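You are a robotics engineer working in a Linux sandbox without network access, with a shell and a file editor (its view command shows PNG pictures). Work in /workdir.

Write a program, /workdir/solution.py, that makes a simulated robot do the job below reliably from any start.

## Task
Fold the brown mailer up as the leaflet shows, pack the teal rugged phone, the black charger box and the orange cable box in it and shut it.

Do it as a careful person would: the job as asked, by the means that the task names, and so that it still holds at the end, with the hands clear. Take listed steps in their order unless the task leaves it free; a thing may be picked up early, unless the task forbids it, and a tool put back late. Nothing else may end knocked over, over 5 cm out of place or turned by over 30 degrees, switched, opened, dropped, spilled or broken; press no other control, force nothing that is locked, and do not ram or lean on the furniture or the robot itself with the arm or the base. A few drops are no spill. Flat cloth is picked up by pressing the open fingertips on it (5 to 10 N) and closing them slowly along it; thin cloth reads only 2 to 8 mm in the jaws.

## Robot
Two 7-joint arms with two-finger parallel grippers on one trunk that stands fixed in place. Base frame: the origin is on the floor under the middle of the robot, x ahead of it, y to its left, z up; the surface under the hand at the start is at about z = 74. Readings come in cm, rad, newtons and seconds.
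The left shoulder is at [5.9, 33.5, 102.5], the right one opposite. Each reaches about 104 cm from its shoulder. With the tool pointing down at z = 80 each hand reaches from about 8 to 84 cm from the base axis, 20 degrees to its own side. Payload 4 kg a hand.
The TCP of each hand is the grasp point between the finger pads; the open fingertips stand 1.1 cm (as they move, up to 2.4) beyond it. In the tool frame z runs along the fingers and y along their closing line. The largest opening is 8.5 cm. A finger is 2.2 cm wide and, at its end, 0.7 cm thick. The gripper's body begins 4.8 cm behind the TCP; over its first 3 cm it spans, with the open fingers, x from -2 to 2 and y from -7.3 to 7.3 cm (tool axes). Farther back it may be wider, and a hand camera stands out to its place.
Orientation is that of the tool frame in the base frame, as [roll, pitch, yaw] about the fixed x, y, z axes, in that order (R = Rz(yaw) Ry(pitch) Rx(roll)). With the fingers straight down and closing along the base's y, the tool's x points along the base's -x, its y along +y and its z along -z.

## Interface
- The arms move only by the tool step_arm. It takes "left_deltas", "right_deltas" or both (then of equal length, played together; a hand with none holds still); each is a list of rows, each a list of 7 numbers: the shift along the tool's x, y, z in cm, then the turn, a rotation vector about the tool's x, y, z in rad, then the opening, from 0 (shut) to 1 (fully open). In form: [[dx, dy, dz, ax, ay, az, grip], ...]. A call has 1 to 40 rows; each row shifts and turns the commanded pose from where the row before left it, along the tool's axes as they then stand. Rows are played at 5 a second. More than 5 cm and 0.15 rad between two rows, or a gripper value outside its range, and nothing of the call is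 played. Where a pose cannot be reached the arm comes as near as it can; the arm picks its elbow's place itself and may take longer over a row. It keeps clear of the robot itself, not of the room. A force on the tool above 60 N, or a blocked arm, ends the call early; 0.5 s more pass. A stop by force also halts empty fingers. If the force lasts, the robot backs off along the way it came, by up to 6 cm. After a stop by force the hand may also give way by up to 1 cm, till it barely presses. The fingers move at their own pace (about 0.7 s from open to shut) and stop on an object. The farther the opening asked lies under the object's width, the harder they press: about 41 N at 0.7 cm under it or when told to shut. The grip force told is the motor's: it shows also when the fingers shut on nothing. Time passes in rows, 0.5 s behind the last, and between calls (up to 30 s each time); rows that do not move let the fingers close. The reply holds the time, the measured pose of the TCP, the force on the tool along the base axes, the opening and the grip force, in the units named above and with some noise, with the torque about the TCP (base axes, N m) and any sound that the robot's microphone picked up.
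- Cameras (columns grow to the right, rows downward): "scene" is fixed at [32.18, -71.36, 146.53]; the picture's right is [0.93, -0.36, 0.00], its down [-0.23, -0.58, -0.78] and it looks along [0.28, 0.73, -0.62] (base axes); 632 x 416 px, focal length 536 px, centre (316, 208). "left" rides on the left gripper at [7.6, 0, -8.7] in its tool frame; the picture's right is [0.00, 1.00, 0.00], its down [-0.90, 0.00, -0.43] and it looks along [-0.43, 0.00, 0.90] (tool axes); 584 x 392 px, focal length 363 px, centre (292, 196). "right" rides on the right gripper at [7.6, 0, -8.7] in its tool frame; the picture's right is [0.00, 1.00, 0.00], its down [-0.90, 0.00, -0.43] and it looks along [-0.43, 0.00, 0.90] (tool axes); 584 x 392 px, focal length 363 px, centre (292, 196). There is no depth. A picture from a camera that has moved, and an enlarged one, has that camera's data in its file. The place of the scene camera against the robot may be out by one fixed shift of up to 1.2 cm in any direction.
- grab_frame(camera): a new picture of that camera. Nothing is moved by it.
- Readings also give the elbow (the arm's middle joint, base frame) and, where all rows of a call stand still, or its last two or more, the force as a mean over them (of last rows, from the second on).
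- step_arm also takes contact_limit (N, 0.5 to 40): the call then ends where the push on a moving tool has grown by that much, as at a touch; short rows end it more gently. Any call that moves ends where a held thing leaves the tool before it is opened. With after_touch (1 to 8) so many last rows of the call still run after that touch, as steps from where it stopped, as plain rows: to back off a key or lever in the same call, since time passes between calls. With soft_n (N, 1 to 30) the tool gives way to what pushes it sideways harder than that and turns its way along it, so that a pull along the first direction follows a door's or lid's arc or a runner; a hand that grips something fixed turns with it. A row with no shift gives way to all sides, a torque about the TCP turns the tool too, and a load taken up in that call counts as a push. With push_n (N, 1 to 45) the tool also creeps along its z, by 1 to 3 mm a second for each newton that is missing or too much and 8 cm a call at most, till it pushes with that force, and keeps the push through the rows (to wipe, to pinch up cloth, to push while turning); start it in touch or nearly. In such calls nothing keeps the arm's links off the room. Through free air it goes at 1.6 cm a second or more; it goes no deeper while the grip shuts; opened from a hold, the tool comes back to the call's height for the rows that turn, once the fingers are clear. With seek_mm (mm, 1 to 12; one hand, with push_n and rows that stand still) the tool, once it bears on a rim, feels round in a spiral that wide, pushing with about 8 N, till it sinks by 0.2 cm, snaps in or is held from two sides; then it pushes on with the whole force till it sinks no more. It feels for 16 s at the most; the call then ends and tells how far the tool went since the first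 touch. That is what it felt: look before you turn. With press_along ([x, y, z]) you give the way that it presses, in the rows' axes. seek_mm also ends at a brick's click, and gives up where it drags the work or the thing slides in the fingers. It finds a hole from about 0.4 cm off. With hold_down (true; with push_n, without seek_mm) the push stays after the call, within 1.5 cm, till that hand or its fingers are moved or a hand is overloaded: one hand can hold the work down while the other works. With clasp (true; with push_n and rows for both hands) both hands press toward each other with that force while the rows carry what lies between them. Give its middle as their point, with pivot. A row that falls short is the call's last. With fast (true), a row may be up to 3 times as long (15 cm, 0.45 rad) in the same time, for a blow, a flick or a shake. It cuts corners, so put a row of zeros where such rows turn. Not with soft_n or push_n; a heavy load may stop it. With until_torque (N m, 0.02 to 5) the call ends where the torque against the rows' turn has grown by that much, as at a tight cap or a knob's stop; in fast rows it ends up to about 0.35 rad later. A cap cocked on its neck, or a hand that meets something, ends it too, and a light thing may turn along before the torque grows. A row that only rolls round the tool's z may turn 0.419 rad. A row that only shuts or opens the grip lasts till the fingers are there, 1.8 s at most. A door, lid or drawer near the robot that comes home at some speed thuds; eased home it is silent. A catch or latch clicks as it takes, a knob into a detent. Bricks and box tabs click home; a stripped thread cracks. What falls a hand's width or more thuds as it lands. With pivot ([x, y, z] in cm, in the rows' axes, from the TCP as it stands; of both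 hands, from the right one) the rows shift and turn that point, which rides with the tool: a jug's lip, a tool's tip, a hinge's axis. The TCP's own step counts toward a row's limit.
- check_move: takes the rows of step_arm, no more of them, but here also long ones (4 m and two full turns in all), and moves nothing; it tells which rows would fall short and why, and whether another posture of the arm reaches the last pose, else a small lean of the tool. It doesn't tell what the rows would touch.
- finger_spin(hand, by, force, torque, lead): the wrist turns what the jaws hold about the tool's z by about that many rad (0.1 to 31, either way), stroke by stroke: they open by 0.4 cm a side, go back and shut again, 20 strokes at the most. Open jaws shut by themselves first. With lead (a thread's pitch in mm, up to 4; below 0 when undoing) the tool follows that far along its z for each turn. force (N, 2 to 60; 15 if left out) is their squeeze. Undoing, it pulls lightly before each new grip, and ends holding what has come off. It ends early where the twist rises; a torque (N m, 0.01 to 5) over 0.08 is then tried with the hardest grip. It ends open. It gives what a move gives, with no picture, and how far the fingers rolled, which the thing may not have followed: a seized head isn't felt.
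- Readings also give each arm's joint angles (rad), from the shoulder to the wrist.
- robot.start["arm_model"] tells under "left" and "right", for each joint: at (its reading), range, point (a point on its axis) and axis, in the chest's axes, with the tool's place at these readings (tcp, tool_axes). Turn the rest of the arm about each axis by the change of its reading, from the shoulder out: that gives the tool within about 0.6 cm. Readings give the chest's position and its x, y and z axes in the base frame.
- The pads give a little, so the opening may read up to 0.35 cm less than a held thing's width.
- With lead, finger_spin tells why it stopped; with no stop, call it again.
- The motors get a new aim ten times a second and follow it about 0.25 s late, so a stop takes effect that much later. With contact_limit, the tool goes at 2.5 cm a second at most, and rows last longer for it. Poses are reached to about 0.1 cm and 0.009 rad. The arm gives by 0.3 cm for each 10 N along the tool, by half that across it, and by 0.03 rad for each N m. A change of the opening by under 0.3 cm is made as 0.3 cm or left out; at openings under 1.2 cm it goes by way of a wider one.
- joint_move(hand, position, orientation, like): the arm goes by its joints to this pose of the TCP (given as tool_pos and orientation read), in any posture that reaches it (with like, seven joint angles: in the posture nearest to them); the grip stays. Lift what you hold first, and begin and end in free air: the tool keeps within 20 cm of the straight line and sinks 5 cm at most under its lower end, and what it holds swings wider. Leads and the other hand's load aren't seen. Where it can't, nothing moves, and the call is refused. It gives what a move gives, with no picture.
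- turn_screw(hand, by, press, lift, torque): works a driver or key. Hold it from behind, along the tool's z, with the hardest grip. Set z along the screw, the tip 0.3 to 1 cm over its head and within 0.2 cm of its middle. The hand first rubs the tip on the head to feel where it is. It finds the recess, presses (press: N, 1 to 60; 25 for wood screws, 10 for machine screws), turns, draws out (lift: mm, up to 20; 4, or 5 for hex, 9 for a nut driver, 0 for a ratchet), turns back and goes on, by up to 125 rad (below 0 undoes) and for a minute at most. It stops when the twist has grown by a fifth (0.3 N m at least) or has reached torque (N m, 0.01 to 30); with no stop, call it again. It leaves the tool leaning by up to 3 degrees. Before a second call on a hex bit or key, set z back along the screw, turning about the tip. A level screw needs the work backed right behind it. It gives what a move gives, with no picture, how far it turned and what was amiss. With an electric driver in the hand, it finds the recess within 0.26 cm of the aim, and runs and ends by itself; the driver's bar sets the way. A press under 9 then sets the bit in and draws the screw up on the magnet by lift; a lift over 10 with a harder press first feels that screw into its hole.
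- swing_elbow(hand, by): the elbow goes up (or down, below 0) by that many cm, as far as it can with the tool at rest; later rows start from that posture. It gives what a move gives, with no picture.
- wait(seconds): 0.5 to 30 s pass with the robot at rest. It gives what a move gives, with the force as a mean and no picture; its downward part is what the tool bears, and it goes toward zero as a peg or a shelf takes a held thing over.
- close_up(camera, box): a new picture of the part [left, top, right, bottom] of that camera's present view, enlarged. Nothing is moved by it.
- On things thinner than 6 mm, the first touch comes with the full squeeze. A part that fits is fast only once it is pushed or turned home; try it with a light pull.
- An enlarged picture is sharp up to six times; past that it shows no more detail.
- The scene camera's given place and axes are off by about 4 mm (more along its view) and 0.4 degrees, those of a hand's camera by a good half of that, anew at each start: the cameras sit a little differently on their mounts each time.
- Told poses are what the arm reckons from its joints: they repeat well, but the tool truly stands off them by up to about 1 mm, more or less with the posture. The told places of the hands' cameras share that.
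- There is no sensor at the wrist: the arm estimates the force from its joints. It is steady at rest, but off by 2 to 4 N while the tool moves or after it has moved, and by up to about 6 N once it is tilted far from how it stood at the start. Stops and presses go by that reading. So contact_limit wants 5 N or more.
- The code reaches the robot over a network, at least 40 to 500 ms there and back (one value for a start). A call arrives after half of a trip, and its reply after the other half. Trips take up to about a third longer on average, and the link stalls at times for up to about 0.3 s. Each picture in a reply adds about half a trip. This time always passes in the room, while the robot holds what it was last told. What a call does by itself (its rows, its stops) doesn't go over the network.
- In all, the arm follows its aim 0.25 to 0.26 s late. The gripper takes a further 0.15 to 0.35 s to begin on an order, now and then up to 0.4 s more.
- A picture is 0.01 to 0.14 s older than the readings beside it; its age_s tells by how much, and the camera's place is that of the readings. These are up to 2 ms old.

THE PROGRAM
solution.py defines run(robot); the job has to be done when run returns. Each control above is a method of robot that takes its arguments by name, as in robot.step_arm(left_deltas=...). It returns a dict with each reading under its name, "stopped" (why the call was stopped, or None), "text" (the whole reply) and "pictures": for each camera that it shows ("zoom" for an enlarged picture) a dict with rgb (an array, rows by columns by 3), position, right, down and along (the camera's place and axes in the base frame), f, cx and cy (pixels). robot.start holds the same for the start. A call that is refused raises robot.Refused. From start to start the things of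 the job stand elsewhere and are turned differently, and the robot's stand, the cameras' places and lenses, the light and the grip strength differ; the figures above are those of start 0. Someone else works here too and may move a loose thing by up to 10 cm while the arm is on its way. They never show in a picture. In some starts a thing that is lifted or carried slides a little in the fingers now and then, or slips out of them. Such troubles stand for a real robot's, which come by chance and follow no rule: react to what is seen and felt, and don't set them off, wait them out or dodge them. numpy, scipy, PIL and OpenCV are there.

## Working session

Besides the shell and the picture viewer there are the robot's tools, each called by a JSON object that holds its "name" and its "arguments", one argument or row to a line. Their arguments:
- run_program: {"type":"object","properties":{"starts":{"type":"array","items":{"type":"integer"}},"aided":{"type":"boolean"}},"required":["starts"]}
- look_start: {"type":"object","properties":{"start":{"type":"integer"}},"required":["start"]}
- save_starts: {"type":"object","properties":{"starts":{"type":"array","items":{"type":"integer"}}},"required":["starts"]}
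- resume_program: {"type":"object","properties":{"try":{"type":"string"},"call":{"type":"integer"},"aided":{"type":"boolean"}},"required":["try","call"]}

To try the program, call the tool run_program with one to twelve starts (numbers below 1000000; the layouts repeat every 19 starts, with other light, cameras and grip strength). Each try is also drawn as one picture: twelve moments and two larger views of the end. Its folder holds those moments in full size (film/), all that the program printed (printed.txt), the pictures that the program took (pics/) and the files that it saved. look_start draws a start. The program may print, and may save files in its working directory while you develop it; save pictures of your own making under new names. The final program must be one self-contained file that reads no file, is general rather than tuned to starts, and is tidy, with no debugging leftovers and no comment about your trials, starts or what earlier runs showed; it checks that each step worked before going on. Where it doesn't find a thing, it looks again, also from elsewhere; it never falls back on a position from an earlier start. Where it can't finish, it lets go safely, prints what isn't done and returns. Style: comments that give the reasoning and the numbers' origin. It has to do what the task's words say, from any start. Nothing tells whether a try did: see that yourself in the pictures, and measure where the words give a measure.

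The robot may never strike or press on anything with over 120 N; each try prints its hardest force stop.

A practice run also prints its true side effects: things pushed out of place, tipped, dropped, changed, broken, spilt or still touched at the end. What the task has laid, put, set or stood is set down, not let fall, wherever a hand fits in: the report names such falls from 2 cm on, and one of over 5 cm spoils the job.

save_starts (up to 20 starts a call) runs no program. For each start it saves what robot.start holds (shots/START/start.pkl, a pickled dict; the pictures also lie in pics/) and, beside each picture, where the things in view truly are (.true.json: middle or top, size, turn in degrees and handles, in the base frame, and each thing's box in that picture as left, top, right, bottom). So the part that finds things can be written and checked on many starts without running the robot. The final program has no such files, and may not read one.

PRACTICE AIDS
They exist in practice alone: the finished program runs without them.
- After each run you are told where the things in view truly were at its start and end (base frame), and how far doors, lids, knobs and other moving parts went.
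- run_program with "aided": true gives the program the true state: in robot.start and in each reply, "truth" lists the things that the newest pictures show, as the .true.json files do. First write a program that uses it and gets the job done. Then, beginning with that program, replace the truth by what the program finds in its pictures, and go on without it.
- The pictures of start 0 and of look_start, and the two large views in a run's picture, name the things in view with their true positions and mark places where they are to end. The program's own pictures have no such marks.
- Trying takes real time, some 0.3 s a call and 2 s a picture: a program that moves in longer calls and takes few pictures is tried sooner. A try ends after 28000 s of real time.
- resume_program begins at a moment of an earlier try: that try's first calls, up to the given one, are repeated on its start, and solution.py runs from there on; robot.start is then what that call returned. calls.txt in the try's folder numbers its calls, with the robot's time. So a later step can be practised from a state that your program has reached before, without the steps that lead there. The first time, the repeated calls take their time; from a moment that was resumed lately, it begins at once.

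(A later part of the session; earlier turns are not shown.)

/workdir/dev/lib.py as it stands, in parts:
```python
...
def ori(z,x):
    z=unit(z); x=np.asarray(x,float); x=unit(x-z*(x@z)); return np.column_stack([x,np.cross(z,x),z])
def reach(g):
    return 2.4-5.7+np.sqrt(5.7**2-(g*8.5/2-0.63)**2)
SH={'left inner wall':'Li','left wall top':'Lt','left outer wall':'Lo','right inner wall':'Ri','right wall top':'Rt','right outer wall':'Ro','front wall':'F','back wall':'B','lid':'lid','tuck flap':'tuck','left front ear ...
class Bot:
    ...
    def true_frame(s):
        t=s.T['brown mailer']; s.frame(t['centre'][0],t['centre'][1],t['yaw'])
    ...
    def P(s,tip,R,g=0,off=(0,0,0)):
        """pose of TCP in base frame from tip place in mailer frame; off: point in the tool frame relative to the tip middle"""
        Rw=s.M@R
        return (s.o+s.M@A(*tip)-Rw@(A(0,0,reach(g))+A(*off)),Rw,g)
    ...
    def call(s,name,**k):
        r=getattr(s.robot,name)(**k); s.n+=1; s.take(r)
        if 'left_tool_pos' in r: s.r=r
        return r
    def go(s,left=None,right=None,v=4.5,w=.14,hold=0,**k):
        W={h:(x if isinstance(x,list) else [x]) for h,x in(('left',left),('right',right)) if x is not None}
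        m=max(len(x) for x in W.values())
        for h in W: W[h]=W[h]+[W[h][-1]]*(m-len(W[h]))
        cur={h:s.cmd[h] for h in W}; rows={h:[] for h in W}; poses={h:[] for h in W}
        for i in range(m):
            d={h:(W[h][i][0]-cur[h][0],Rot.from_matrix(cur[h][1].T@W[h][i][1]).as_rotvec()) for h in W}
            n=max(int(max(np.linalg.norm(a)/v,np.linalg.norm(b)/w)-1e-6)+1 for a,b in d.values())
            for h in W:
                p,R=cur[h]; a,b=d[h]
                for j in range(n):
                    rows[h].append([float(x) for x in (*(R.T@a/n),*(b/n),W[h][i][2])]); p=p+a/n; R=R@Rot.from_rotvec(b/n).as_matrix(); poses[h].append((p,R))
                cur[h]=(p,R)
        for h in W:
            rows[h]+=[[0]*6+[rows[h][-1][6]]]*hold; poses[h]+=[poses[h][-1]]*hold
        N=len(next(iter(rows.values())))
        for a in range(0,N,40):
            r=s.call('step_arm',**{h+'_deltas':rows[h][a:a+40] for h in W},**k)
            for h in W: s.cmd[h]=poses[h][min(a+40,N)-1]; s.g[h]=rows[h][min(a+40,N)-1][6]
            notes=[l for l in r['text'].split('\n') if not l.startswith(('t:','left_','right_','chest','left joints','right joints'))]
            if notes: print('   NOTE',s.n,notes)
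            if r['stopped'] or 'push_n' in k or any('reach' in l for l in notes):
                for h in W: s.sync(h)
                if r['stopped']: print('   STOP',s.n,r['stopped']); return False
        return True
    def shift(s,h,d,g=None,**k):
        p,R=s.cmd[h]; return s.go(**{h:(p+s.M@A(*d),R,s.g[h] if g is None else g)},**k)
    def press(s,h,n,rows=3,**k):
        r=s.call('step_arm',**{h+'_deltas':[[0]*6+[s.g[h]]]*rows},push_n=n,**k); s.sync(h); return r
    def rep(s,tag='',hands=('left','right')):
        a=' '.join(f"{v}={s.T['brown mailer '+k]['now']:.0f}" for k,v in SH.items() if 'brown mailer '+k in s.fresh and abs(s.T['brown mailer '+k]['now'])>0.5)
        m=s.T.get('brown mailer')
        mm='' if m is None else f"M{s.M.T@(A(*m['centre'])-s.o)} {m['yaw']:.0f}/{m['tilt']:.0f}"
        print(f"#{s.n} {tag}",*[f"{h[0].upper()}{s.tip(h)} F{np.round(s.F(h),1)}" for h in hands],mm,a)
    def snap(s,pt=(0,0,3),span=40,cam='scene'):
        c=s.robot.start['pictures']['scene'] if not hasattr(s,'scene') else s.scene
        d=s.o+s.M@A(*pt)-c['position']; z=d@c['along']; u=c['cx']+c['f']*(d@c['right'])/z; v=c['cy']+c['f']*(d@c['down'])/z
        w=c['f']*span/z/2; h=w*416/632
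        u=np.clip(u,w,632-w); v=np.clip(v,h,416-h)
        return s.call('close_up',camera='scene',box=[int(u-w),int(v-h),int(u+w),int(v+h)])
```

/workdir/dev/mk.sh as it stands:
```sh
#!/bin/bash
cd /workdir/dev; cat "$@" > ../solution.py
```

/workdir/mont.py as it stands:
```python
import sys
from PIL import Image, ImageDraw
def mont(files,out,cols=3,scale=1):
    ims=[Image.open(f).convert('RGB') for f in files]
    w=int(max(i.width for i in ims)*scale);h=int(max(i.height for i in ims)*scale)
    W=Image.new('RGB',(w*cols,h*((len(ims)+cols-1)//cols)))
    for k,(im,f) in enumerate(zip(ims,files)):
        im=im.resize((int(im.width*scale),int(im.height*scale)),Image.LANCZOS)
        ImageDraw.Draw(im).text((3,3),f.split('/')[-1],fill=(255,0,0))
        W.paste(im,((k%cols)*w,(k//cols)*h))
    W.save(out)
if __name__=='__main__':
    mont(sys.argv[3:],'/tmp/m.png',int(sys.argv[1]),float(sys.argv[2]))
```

{"name": "run_program", "arguments": {
  "starts": [0],
  "aided": true
}}

```text
start 0: the program ran to its end; ended at 29 s after 32 calls; force stops 0; side effects: mailer is still touched; picture: runs/004_start0/film.png
truly, at the start (base frame, cm): brown mailer middle [48.4, 2.3, 74.1], turned -109.0 degrees; teal rugged phone middle [77.9, 25.4, 74.8], turned 133.0 degrees; brown mailer inside top [48.8, 2.2, 74.3], turned -109.0 degrees; black charger box middle [59.0, -28.4, 75.3], turned 136.0 degrees; orange cable box middle [76.9, -34.6, 74.9], turned 169.0 degrees; brown mailer left inner wall middle [54.9, 21.1, 74.1], turned to 0.0 degrees (shut 90.0, open 0.0); brown mailer left wall top middle [53.8, 17.9, 74.1], turned to -0.0 degrees (shut 90.0, open 0.0); brown mailer left outer wall middle [52.7, 14.6, 74.1], turned to -0.0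 degrees (shut 90.0, open 0.0); brown mailer left front ear middle [43.9, 16.7, 74.1], turned to -0.0 degrees (shut 90.0, open 0.0); brown mailer left back ear middle [60.8, 10.9, 74.1], turned to 0.0 degrees (shut 90.0, open 0.0); brown mailer right inner wall middle [41.9, -16.5, 74.1], turned to 0.0 degrees (shut 90.0, open 0.0); brown mailer right back ear middle [52.9, -12.0, 74.1], turned to -0.0 degrees (shut 90.0, open 0.0); brown mailer right wall top middle [43.0, -13.3, 74.1], turned to 0.0 degrees (shut 90.0, open 0.0); brown mailer right outer wall middle [44.1, -10.0, 74.1], turned to -0.0 degrees (shut 90.0, open 0.0); brown mailer front wall middle [39.9, 5.3, 74.1], turned to 0.0 degrees (shut 90.0, open 0.0); brown mailer right lid wing middle [61.8, -14.0, 74.1], turned to 0.0 degrees (shut 90.0, open 0.0)
truly, at the end (base frame, cm): brown mailer middle [48.4, 2.3, 74.1], turned -109.0 degrees; teal rugged phone middle [77.9, 25.4, 74.8], turned 133.0 degrees; brown mailer inside top [48.8, 2.2, 74.3], turned -109.0 degrees; black charger box middle [59.0, -28.4, 75.3], turned 136.0 degrees; orange cable box middle [76.9, -34.6, 74.9], turned 169.0 degrees; brown mailer right inner wall middle [41.9, -16.5, 74.2], turned to -0.0 degrees (shut 90.0, open 0.0); brown mailer right wall top middle [43.0, -13.3, 74.2], turned to -0.0 degrees (shut 90.0, open 0.0); brown mailer left outer wall middle [52.7, 14.6, 74.1], turned to 0.0 degrees (shut 90.0, open 0.0); brown mailer back wall middle [57.0, -0.7, 74.1], turned to 0.0 degrees (shut 90.0, open 0.0); brown mailer front wall middle [39.9, 5.3, 74.1], turned to 0.0 degrees (shut 90.0, open 0.0); brown mailer right outer wall middle [44.2, -10.0, 74.1], turned to 0.0 degrees (shut 90.0, open 0.0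); brown mailer left back ear middle [60.8, 10.8, 74.1], turned to 0.0 degrees (shut 90.0, open 0.0); brown mailer left front ear middle [44.0, 16.7, 74.2], turned to 0.0 degrees (shut 90.0, open 0.0); brown mailer left wall top middle [53.8, 17.9, 74.2], turned to -0.0 degrees (shut 90.0, open 0.0); brown mailer right front ear middle [36.0, -6.2, 74.2], turned to 0.0 degrees (shut 90.0, open 0.0); brown mailer right back ear middle [52.9, -12.1, 74.2], turned to 0.0 degrees (shut 90.0, open 0.0)
truly, parts that move: brown mailer left inner wall turns from 90 (shut) to 0 (open) degrees: 0 at the start, 0 to 0 on the way, 0 at the end; brown mailer left wall top turns from 90 (shut) to 0 (open) degrees: -0 at the start, -0 to -0 on the way, -0 at the end; brown mailer left outer wall turns from 90 (shut) to 0 (open) degrees: -0 at the start, -0 to -0 on the way, 0 at the end; brown mailer left front ear turns from 90 (shut) to 0 (open) degrees: -0 at the start, -0 to -0 on the way, 0 at the end; brown mailer left back ear turns from 90 (shut) to 0 (open) degrees: 0 at the start, 0 to 0 on the way, 0 at the end; brown mailer right inner wall turns from 90 (shut) to 0 (open) degrees: 0 at the start, 0 to 0 on the way, -0 at the end; brown mailer right back ear turns from 90 (shut) to 0 (open) degrees: -0 at the start, -0 to -0 on the way, 0 at the end; brown mailer right wall top turns from 90 (shut) to 0 (open) degrees: 0 at the start, 0 to 0 on the way, -0 at the end

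#7 still L[-3.04  0.01  0.32] F[-3.9 -3.  12.2] R[23.81 -0.13  0.08] F[0.4 0.6 0.3] M[0.  0.  0.1] -109/0 
#8 still L[-3.04  0.01  0.32] F[-3.7 -2.8 12.1] R[23.81 -0.13  0.08] F[0.4 0.6 0.4] M[0.  0.  0.1] -109/0 
#9 up L[-3.04  0.01  0.32] F[-3.8 -3.  12.2] R[23.81 -0.13  0.08] F[0.4 0.6 0.3] M[0.  0.  0.1] -109/0 
#10 up L[-3.04  0.01  0.32] F[-3.7 -3.  12.1] R[23.82 -0.07  0.17] F[-0.2 -1.   0.9] M[0.  0.  0.1] -109/0 
#11 up L[-3.04  0.01  0.32] F[-3.7 -3.1 12.6] R[23.83 -0.09  0.29] F[-0.1 -0.4  0.2] M[0.  0.  0.1] -109/0 
#13 in L[-3.03  0.02  0.32] F[-3.5 -2.9 12.2] R[23.72 -0.1   0.17] F[ 0.  -0.4  0.4] M[0.  0.  0.1] -109/0 
#14 in L[-3.03  0.02  0.32] F[-3.7 -2.8 12.3] R[23.62 -0.11  0.2 ] F[ 0.9 -0.7 -0.6] M[0.  0.  0.1] -109/0 
#15 in L[-3.03  0.02  0.32] F[-3.6 -2.7 12.2] R[23.5  -0.12  0.21] F[ 1.1 -0.9 -0.7] M[0.  0.  0.1] -109/0 
#16 in L[-3.03  0.02  0.32] F[-3.6 -2.8 12.2] R[23.41 -0.15  0.23] F[ 2.  -0.9 -1.1] M[0.  0.  0.1] -109/0 
#17 in L[-3.03  0.02  0.32] F[-3.6 -2.8 12.1] R[23.33 -0.14  0.26] F[ 2.1 -0.2 -0.6] M[0.  0.  0.1] -109/0 
#18 in L[-3.02  0.03  0.32] F[-3.8 -2.8 12.1] R[23.28 -0.11  0.25] F[ 2.8 -1.   1.4] M[0.  0.  0.1] -109/0 
#19 lift L[-3.02  0.03  0.32] F[-3.6 -2.6 12.4] R[23.11 -0.06  0.53] F[ 1.3 -0.2 -0.7] M[0.  0.  0.1] -109/0 
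#20 lift L[-3.02  0.03  0.32] F[-3.4 -2.8 12.1] R[23.14 -0.12  0.8 ] F[ 0.7  0.1 -1. ] M[0.  0.  0.1] -109/0 
#21 lift L[-3.02  0.03  0.33] F[-3.7 -2.8 11.9] R[23.11 -0.1   1.13] F[ 0.9  0.5 -0.2] M[0.  0.  0.1] -109/0 
#22 lift L[-3.02  0.03  0.32] F[-3.5 -2.6 12.2] R[22.99 -0.06  1.38] F[ 0.5 -0.2 -1. ] M[0.  0.  0.1] -109/0 
#23 lift L[-3.02  0.03  0.32] F[-3.4 -2.4 12.2] R[22.91 -0.09  1.73] F[ 1.4  0.7 -0.5] M[0.  0.  0.1] -109/0 
#24 lift L[-3.02  0.03  0.32] F[-3.6 -2.8 12.1] R[22.92 -0.1   2.05] F[ 0.7 -0.3 -0.6] M[0.  0.  0.1] -109/0 
#26 lift L[-3.01  0.03  0.32] F[-3.4 -2.5 12.2] R[22.46 -0.11  2.45] F[ 1.7 -0.6 -0.9] M[0.  0.  0.1] -109/0 
#27 lift L[-3.01  0.04  0.32] F[-3.4 -2.4 11.9] R[22.07 -0.11  2.99] F[ 2.   0.6 -0.4] M[0.  0.  0.1] -109/0 
#28 lift L[-3.01  0.04  0.32] F[-3.3 -2.5 12. ] R[21.7  -0.09  3.51] F[ 0.8 -0.2 -0.5] M[0.  0.  0.1] -109/0 
#29 lift L[-3.01  0.04  0.32] F[-3.6 -2.3 11.9] R[21.31 -0.13  4.03] F[0.9 0.3 0.3] M[0.  0.  0.1] -109/0 
#30 lift L[-3.01  0.04  0.33] F[-3.5 -2.5 12.1] R[20.91 -0.11  4.47] F[ 2.  -0.9 -1. ] M[0.  0.  0.1] -109/0 
#31 lift L[-3.01  0.04  0.32] F[-3.4 -2.7 12.1] R[20.45 -0.11  4.97] F[ 1.   0.2 -0.3] M[0.  0.  0.1] -109/0
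```

```bash
cd /workdir; head -34 runs/004_start0/printed.txt | cut -c1-200 | grep -v -E "joint|elbow|chest|width|finger"; python3 mont.py 3 1 runs/004_start0/pics/*zoom.png runs/004_start0/film/{03,07,11}*
```

```text
[48.4  2.3 74. ]
#1  L[-2.98 -0.02  5.99] F[-0.5  1.4  0. ] R[23.85 -0.08  6.06] F[ 0.7  1.2 -0.2] M[0.  0.  0.1] -109/0 
#2  L[-2.98 -0.05  0.76] F[-0.6  0.4  0. ] R[23.87 -0.09  0.79] F[ 1.9 -1.3  1.5] M[0.  0.  0.1] -109/0 
   NOTE 3 ["stopped in row 8 (left hand): the force on the tool changed by as much as was asked; the commanded pose now lies on the row's line, as far along as the tool got"]
   STOP 3 stopped in row 8 (left hand): the force on the tool changed by as much as was asked; the commanded pose now lies on the row's line, as far along as the tool got
#3 touchL L[-3.05  0.01  0.42] F[-0.3  0.2  1.5] R[23.89 -0.08  0.82] F[ 1.9 -1.2  1.6] M[0.  0.  0.1] -109/0 
t: 6.7
left_tool_pos: [49.6, 5.81, 76.59]
left_orientation: [-2.857, 0.003, 2.814]
left_ft_force: [-1.8, 4.8, 12.3]
left_mean force: [-1.18, 3.81, 9.45]
left_still pressing with: 12
left_moment: [0.07, 0.23, 0.11]
right_tool_pos: [40.42, -20.59, 77.17]
right_orientation: [2.99, 0.0, 2.812]
right_ft_force: [-1.8, -1.4, 1.5]
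right_mean force: [-1.82, -1.4, 1.53]
right_moment: [0.23, -0.18, -0.03]
#4 press L[-3.05  0.    0.32] F[-4.  -3.3 12.3] R[23.88 -0.09  0.83] F[ 1.9 -1.2  1.5] M[0.  0.  0.1] -109/0 
   NOTE 5 ["stopped in row 9 (right hand): the force on the tool changed by as much as was asked; the commanded pose now lies on the row's line, as far along as the tool got"]
   STOP 5 stopped in row 9 (right hand): the force on the tool changed by as much as was asked; the commanded pose now lies on the row's line, as far along as the tool got
#5 touchR L[-3.05  0.01  0.32] F[-3.7 -3.  12.5] R[23.82 -0.15  0.06] F[0.4 0.6 0.4] M[0.  0.  0.1] -109/0 
#6 still L[-3.05  0.01  0.32] F[-3.7 -3.  12. ] R[23.81 -0.13  0.08] F[0.4 0.6 0.3] M[0.  0.  0.1] -109/0 
```

View /tmp/m.png

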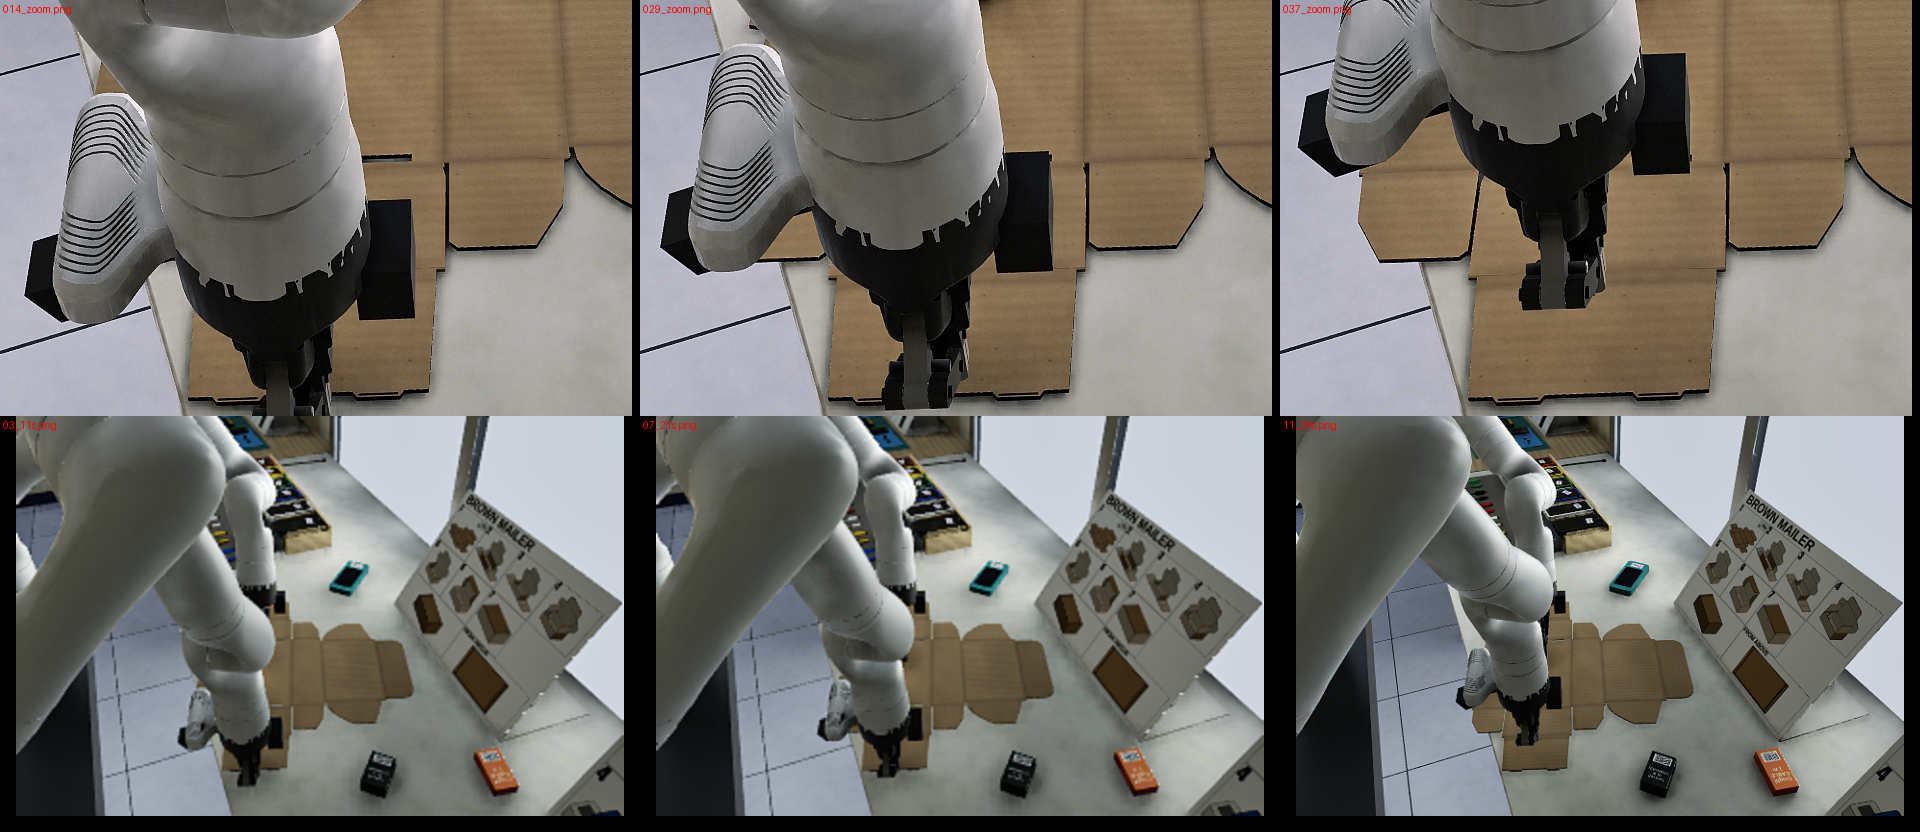

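```bash
cd /workdir/dev; cat > e1.py <<'EOF'
def run(robot):
    b=Bot(robot); b.true_frame(); print(b.o)
    RL=ori((0.3,0,-1),(0,-1,0))
    b.go(left=b.P((-3,0,1),RL),right=b.P((25,0,6),ori((0,0,-1),(0,-1,0))))
    b.shift('left',(0,0,-1.5),v=.15,contact_limit=6)
    b.press('left',20,hold_down=True); b.rep('press')
    for name,RR,x0 in (('yside',ori((-0.05,0,-1),(0,-1,0)),23.5),('xside',ori((-0.05,0,-1),(-1,0,0)),23.9)):
        b.go(right=[b.P((x0+.6,0,4),RR),b.P((x0+.6,0,.7),RR)])
        b.shift('right',(0,0,-1.5),v=.1,contact_limit=6); b.rep(name+' touchR',['right'])
        for i in range(4):
            b.shift('right',(-0.25,0,0)); b.rep('in',['right'])
        for i in range(5): b.shift('right',(-0.08,0,0.3)); b.rep('lift',['right'])
        b.snap((17,0,2),24)
        for i in range(5): b.shift('right',(-0.3,0,0.5)); b.rep('lift',['right'])
        b.snap((17,0,2),24)
        b.shift('right',(4,0,0)); b.rep('away',['right'])
        b.call('wait',seconds=3);b.rep('wait',['right'])
EOF
./mk.sh lib.py e1.py
```

```text
(no output)
```

{"name": "run_program", "arguments": {
  "starts": [16],
  "aided": true
}}

```text
start 16: the program ran to its end; ended at 62 s after 43 calls; force stops 0; side effects: mailer is still touched; picture: runs/005_start16/film.png
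truly, at the start (base frame, cm): brown mailer middle [41.4, 8.6, 74.1], turned -98.0 degrees; teal rugged phone middle [56.2, 34.4, 74.8], turned -107.0 degrees; brown mailer inside top [41.8, 8.5, 74.3], turned -98.0 degrees; black charger box middle [65.7, -16.9, 75.3], turned -84.0 degrees; orange cable box middle [37.8, -25.9, 74.9], turned 179.0 degrees; brown mailer left back ear middle [51.9, 19.4, 74.1], turned to 0.0 degrees (shut 90.0, open 0.0); brown mailer left wall top middle [43.6, 24.9, 74.1], turned to 0.0 degrees (shut 90.0, open 0.0); brown mailer left outer wall middle [43.1, 21.4, 74.1], turned to -0.0 degrees (shut 90.0, open 0.0); brown mailer left inner wall middle [44.1, 28.3, 74.1], turned to 0.0 degrees (shut 90.0, open 0.0); brown mailer left lid wing middle [60.7, 17.1, 74.1], turned to 0.0 degrees (shut 90.0, open 0.0); brown mailer back wall middle [50.4, 7.4, 74.1], turned to -0.0 degrees (shut 90.0, open 0.0); brown mailer left front ear middle [34.2, 21.8, 74.1], turned to -0.0 degrees (shut 90.0, open 0.0); brown mailer right back ear middle [48.7, -4.6, 74.1], turned to -0.0 degrees (shut 90.0, open 0.0); brown mailer right inner wall middle [38.8, -11.2, 74.1], turned to 0.0 degrees (shut 90.0, open 0.0); brown mailer right lid wing middle [57.8, -4.8, 74.1], turned to 0.0 degrees (shut 90.0, open 0.0); brown mailer right wall top middle [39.2, -7.8, 74.1], turned to 0.0 degrees (shut 90.0, open 0.0)
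truly, at the end (base frame, cm): brown mailer middle [41.5, 8.6, 74.1], turned -98.0 degrees; teal rugged phone middle [56.2, 34.4, 74.8], turned -107.0 degrees; brown mailer inside top [41.9, 8.5, 74.3], turned -98.0 degrees; black charger box middle [65.7, -16.9, 75.3], turned -84.0 degrees; orange cable box middle [37.8, -25.9, 74.9], turned 179.0 degrees; brown mailer right inner wall middle [38.8, -11.0, 75.0], turned to 15.3 degrees (shut 90.0, open 0.0); brown mailer left outer wall middle [43.3, 21.5, 74.1], turned to 0.0 degrees (shut 90.0, open 0.0); brown mailer front wall middle [32.5, 9.8, 74.2], turned to 0.0 degrees (shut 90.0, open 0.0); brown mailer back wall middle [50.5, 7.3, 74.1], turned to 0.0 degrees (shut 90.0, open 0.0); brown mailer right wall top middle [39.2, -7.7, 74.2], turned to 0.3 degrees (shut 90.0, open 0.0); brown mailer left front ear middle [34.3, 21.8, 74.2], turned to 0.0 degrees (shut 90.0, open 0.0); brown mailer left back ear middle [52.0, 19.4, 74.2], turned to 0.0 degrees (shut 90.0, open 0.0); brown mailer left wall top middle [43.7, 24.9, 74.2], turned to -0.0 degrees (shut 90.0, open 0.0); brown mailer right outer wall middle [39.7, -4.3, 74.1], turned to 0.0 degrees (shut 90.0, open 0.0); brown mailer left inner wall middle [44.2, 28.3, 74.2], turned to -0.0 degrees (shut 90.0, open 0.0); brown mailer right front ear middle [31.0, -2.2, 74.2], turned to 0.0 degrees (shut 90.0, open 0.0)
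truly, parts that move: brown mailer left back ear turns from 90 (shut) to 0 (open) degrees: 0 at the start, 0 to 0 on the way, 0 at the end; brown mailer left wall top turns from 90 (shut) to 0 (open) degrees: 0 at the start, 0 to 0 on the way, -0 at the end; brown mailer left outer wall turns from 90 (shut) to 0 (open) degrees: -0 at the start, -0 to -0 on the way, 0 at the end; brown mailer left inner wall turns from 90 (shut) to 0 (open) degrees: 0 at the start, 0 to 0 on the way, -0 at the end; brown mailer left lid wing turns from 90 (shut) to 0 (open) degrees: 0 at the start, 0 to 0 on the way, 0 at the end; brown mailer back wall turns from 90 (shut) to 0 (open) degrees: -0 at the start, -0 to -0 on the way, 0 at the end; brown mailer left front ear turns from 90 (shut) to 0 (open) degrees: -0 at the start, -0 to -0 on the way, 0 at the end; brown mailer right back ear turns from 90 (shut) to 0 (open) degrees: -0 at the start, -0 to -0 on the way, 0 at the end
2.79  0.02  1.18] F[-0.1  0.8  0.2] M[0.1  0.01 0.1 ] -98/0 Ri=1 Rt=1
#14 lift R[22.69 -0.01  1.52] F[ 0.   0.6 -0.6] M[0.1  0.01 0.1 ] -98/0 Ri=1 Rt=1
#16 lift R[22.34 -0.02  2.01] F[-1.2 -0.3  1.3] M[0.1  0.01 0.1 ] -98/0 Ri=1 Rt=1
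#17 lift R[22.03 -0.    2.49] F[-0.7  0.2 -0.4] M[0.1  0.01 0.1 ] -98/0 Ri=1 Rt=1
#18 lift R[21.78 -0.04  3.05] F[-1.1 -0.2 -1.6] M[0.1  0.01 0.1 ] -98/0 Ri=1 Rt=1
#19 lift R[21.49  0.    3.57] F[-2.4  0.5 -1.1] M[0.1  0.01 0.1 ] -98/0 Ri=1 Rt=1
#20 lift R[21.25 -0.03  4.06] F[-0.3  1.2 -0.1] M[0.1  0.01 0.1 ] -98/0 Ri=1 Rt=1
#22 away R[25.21 -0.12  4.01] F[-0.9 -0.1  0.4] M[0.1  0.01 0.1 ] -98/0 Ri=1 Rt=1
#23 wait R[25.21 -0.04  4.02] F[-0.8 -0.4 -0.6] M[0.1  0.01 0.1 ] -98/0 Ri=1 Rt=1
   NOTE 25 ["stopped in row 12 (right hand): the force on the tool changed by as much as was asked; the commanded pose now lies on the row's line, as far along as the tool got"]
   STOP 25 stopped in row 12 (right hand): the force on the tool changed by as much as was asked; the commanded pose now lies on the row's line, as far along as the tool got
#25 xside touchR R[24.49 -0.02  0.03] F[-0.2 -0.   0.3] M[0.1  0.01 0.1 ] -98/0 Ri=1 Rt=1
#26 in R[24.27 -0.03  0.05] F[-0.3  1.2  0.4] M[0.1  0.01 0.1 ] -98/0 Ri=1 Rt=1
#27 in R[24.12  0.04  0.01] F[ 3.7  0.3 -0.5] M[0.1  0.01 0.1 ] -98/0 Ri=1 Rt=1
#28 in R[24.11  0.04  0.01] F[ 5.9  0.8 -0.6] M[0.1  0.01 0.1 ] -98/0 Ri=1 Rt=1
#29 in R[24.11  0.03 -0.  ] F[10.1  1.2  0.8] M[0.09 0.11 0.1 ] -98/0 Ri=1 Rt=1
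#30 lift R[24.1   0.02  0.22] F[12.4  3.4 -1. ] M[0.09 0.11 0.1 ] -98/0 Ri=1 Rt=1 Ro=1
#31 lift R[24.07 -0.01  0.55] F[11.7  2.   1.2] M[0.1  0.01 0.1 ] -98/0 Ri=1 Rt=1 Ro=2
#32 lift R[24.01  0.    0.84] F[11.2  3.4  0.7] M[0.09 0.11 0.1 ] -98/0 Ri=4 Rt=4
#33 lift R[23.95 -0.02  1.21] F[11.2  1.8  0.2] M[0.09 0.11 0.1 ] -98/0 Ri=6 Rt=6
#34 lift R[23.88 -0.01  1.46] F[12.4  1.1  1.1] M[0.09 0.11 0.1 ] -98/0 Ri=7 Rt=7
#36 lift R[23.71 -0.03  2.08] F[14.6  2.9  2.5] M[0.09 0.11 0.1 ] -98/0 Ri=11 Rt=9
#37 lift R[23.46 -0.02  2.63] F[15.7  2.   5.8] M[-0.01  0.1   0.1 ] -98/0 Ri=14 Rt=12
#38 lift R[23.18 -0.04  3.16] F[17.9  0.4  7.8] M[-0.01  0.1   0.1 ] -98/0 Ri=19 Rt=12
#39 lift R[22.71 -0.05  3.75] F[14.4 -0.5  8.7] M[-0.01  0.1   0.1 ] -98/0 Ri=28 Rt=12
#40 lift R[22.22 -0.03  4.29] F[11.5  0.4  8.8] M[-0.01  0.1   0.1 ] -98/0 Ri=37 Rt=9
#42 away R[25.49  0.01  4.09] F[-1.6  2.4 -0.9] M[-0.01  0.1   0.1 ] -98/0 Ri=15
#43 wait R[25.46  0.02  4.08] F[-2.5  2.5 -0.9] M[-0.01  0.1   0.1 ] -98/0 Ri=15
```

```bash
cd /workdir; d=$(ls -d runs/* | tail -1); python3 mont.py 2 1 $d/pics/*zoom.png
```

```text
(no output)
```

View /tmp/m.png

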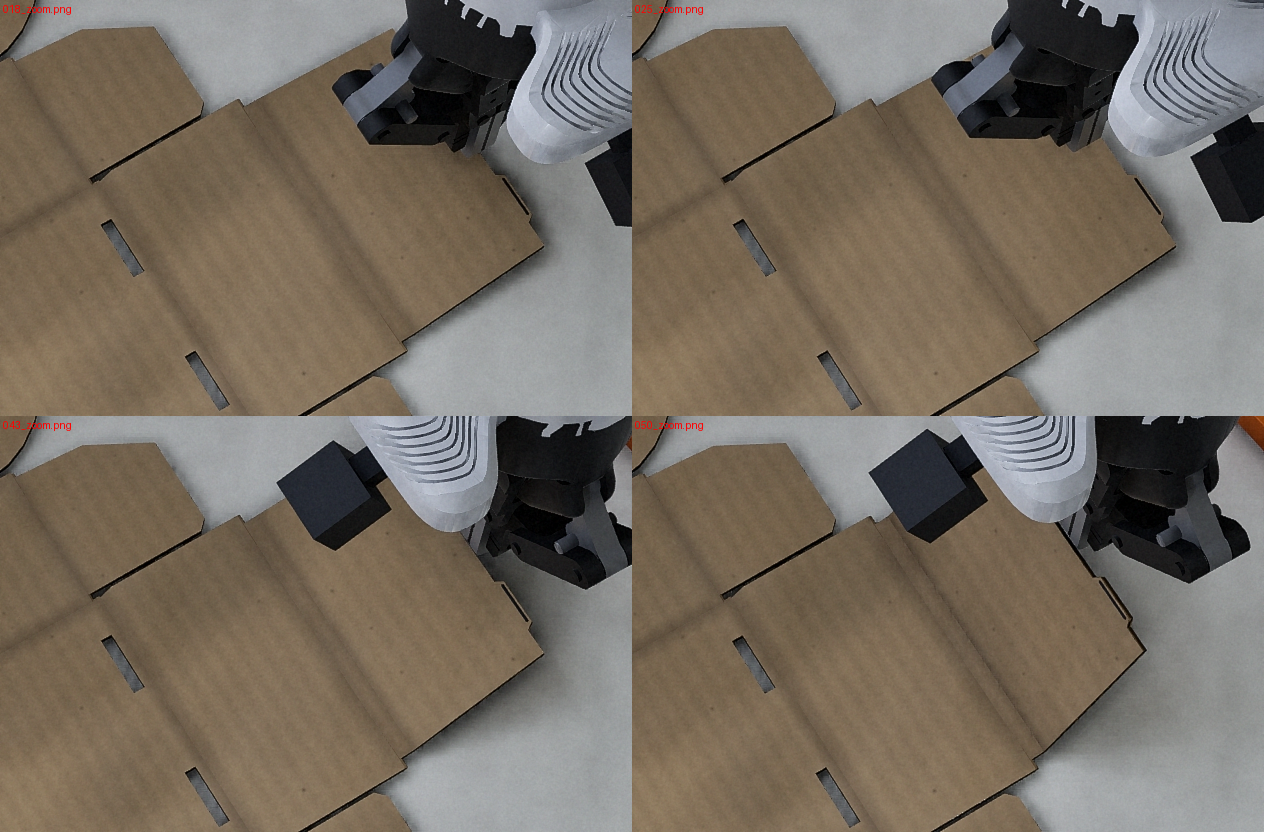

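```bash
cd /workdir; grep -v -E "NOTE|STOP" runs/005_start16/printed.txt | head -14 | cut -c1-200; ls -la --time-style=full-iso runs/005_start16/pics | head -20; which mujoco; python3 -c "import mujoco" ; pip list 2>/dev/null | head -50
```

```text
[41.4  8.6 74. ]
#3 press L[-3.01 -0.04  0.33] F[-5.4 -5.6 17.5] R[24.98 -0.01  6.02] F[-0.9  0.5  0.5] M[0.  0.  0.1] -98/0 
#5 yside touchR R[24.08 -0.05 -0.01] F[-0.   1.   1.8] M[0.  0.  0.1] -98/0 
#6 in R[23.84 -0.08  0.01] F[ 1.8 -0.3  0.9] M[0.  0.  0.1] -98/0 
#7 in R[23.6  -0.05 -0.02] F[-0.2  1.7  0. ] M[0.  0.  0.1] -98/0 
#8 in R[23.56 -0.03 -0.03] F[ 3.3  2.6 -1.1] M[0.  0.  0.1] -98/0 
#9 in R[23.51 -0.04 -0.02] F[ 5.5  1.3 -0.7] M[0.1  0.01 0.1 ] -98/0 
#10 lift R[23.48 -0.03  0.22] F[ 9.8  2.2 -1.4] M[0.1  0.01 0.1 ] -98/0 Ri=1 Rt=1
#11 lift R[23.47 -0.02  0.5 ] F[8.  0.2 0. ] M[0.  0.  0.1] -98/0 Ri=2 Rt=2
#12 lift R[22.83 -0.07  0.85] F[-0.1  1.8  0.5] M[0.  0.  0.1] -98/0 Ri=1 Rt=1
#13 lift R[22.79  0.02  1.18] F[-0.1  0.8  0.2] M[0.1  0.01 0.1 ] -98/0 Ri=1 Rt=1
#14 lift R[22.69 -0.01  1.52] F[ 0.   0.6 -0.6] M[0.1  0.01 0.1 ] -98/0 Ri=1 Rt=1
#16 lift R[22.34 -0.02  2.01] F[-1.2 -0.3  1.3] M[0.1  0.01 0.1 ] -98/0 Ri=1 Rt=1
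#17 lift R[22.03 -0.    2.49] F[-0.7  0.2 -0.4] M[0.1  0.01 0.1 ] -98/0 Ri=1 Rt=1
total 2680
drwxr-xr-x 2 agent agent   4096 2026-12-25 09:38:17.122916446 +0000 .
drwxr-xr-x 4 agent agent   4096 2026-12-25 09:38:58.931512479 +0000 ..
-rw-r--r-- 1 agent agent    188 1970-01-01 00:00:00.000000000 +0000 000_left.json
-rw-r--r-- 1 agent agent 341917 1970-01-01 00:00:00.000000000 +0000 000_left.png
-rw-r--r-- 1 agent agent    193 1970-01-01 00:00:00.000000000 +0000 000_right.json
-rw-r--r-- 1 agent agent 303381 1970-01-01 00:00:00.000000000 +0000 000_right.png
-rw-r--r-- 1 agent agent    197 1970-01-01 00:00:00.000000000 +0000 000_scene.json
-rw-r--r-- 1 agent agent 452478 1970-01-01 00:00:00.000000000 +0000 000_scene.png
-rw-r--r-- 1 agent agent    198 1970-01-01 00:00:00.000000000 +0000 018_zoom.json
-rw-r--r-- 1 agent agent 399378 1970-01-01 00:00:00.000000000 +0000 018_zoom.png
-rw-r--r-- 1 agent agent    198 1970-01-01 00:00:00.000000000 +0000 025_zoom.json
-rw-r--r-- 1 agent agent 399935 1970-01-01 00:00:00.000000000 +0000 025_zoom.png
-rw-r--r-- 1 agent agent    198 1970-01-01 00:00:00.000000000 +0000 043_zoom.json
-rw-r--r-- 1 agent agent 396384 1970-01-01 00:00:00.000000000 +0000 043_zoom.png
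-rw-r--r-- 1 agent agent    198 1970-01-01 00:00:00.000000000 +0000 050_zoom.json
-rw-r--r-- 1 agent agent 397609 1970-01-01 00:00:00.000000000 +0000 050_zoom.pngwhich: no mujoco in (/usr/local/sbin:/usr/local/bin:/usr/sbin:/usr/bin:/sbin:/bin)
```

```bash
cd /workdir/dev; python3 - <<'EOF'
s=open('lib.py').read()
s=s.replace("return 2.4-5.7+np.sqrt(5.7**2-(g*8.5/2-0.63)**2)","return np.sqrt(5.75**2-(g*8.5/2-0.57)**2)-3.3")
s=s.replace("if notes: print('   NOTE',s.n,notes)","notes=[l[:150] for l in notes if 'as much as was asked' not in l]\n            if notes: print('   NOTE',s.n,notes)")
s=s.replace("if r['stopped']: print('   STOP',s.n,r['stopped']); return False","if r['stopped']: return False")
open('lib.py','w').write(s)
EOF
cat > e2.py <<'EOF'
def run(robot):
    b=Bot(robot); b.true_frame()
    RL=ori((0.4,0,-1),(0,-1,0)); RR=ori((0,0.05,-1),(0,-1,0))
    b.go(left=b.P((-6,1.5,1),RL),right=b.P((5.5,-13.8,5),RR))
    b.shift('left',(0,0,-1.5),v=.25,contact_limit=6)
    b.press('left',20,hold_down=True)
    def at(th,r,d=0.15):
        t=np.radians(th)
        y=-5.91-r*np.cos(t)-d*np.sin(t); z=0.15+r*np.sin(t)-d*np.cos(t)
        return b.P((5.5,y-1.15,z),RR)
    b.go(right=[b.P((5.5,-13.8,0.05),RR)],v=2)
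    b.go(right=[b.P((5.5,-12.8,0.05),RR)],v=.5); b.rep('in',['right'])
    b.snap((0,-6,2),36)
    b.go(right=[at(t,5.75,0.1) for t in(5,10,17,25,32,40)]); b.rep('40',['right'])
    b.go(right=[at(t,r) for t,r in((50,5.5),(60,5.2))]); b.rep('60',['right'])
    b.shift('right',(0,-3,0)); b.rep('rel',['right'])
    last=60
    for th in(90,105,120,135,160):
        b.go(right=[at(t,4.8) for t in np.arange(last-30,th+1,15)]); b.rep(str(th),['right'])
        b.go(right=[at(t,4.8) for t in np.arange(th-15,th-46,-15)]); b.rep('rel',['right'])
        if th==105:
            b.call('wait',seconds=8); b.rep('wait',['right'])
        last=th
    b.snap((0,-6,2),36)
EOF
./mk.sh lib.py e2.py
```

```text
(no output)
```

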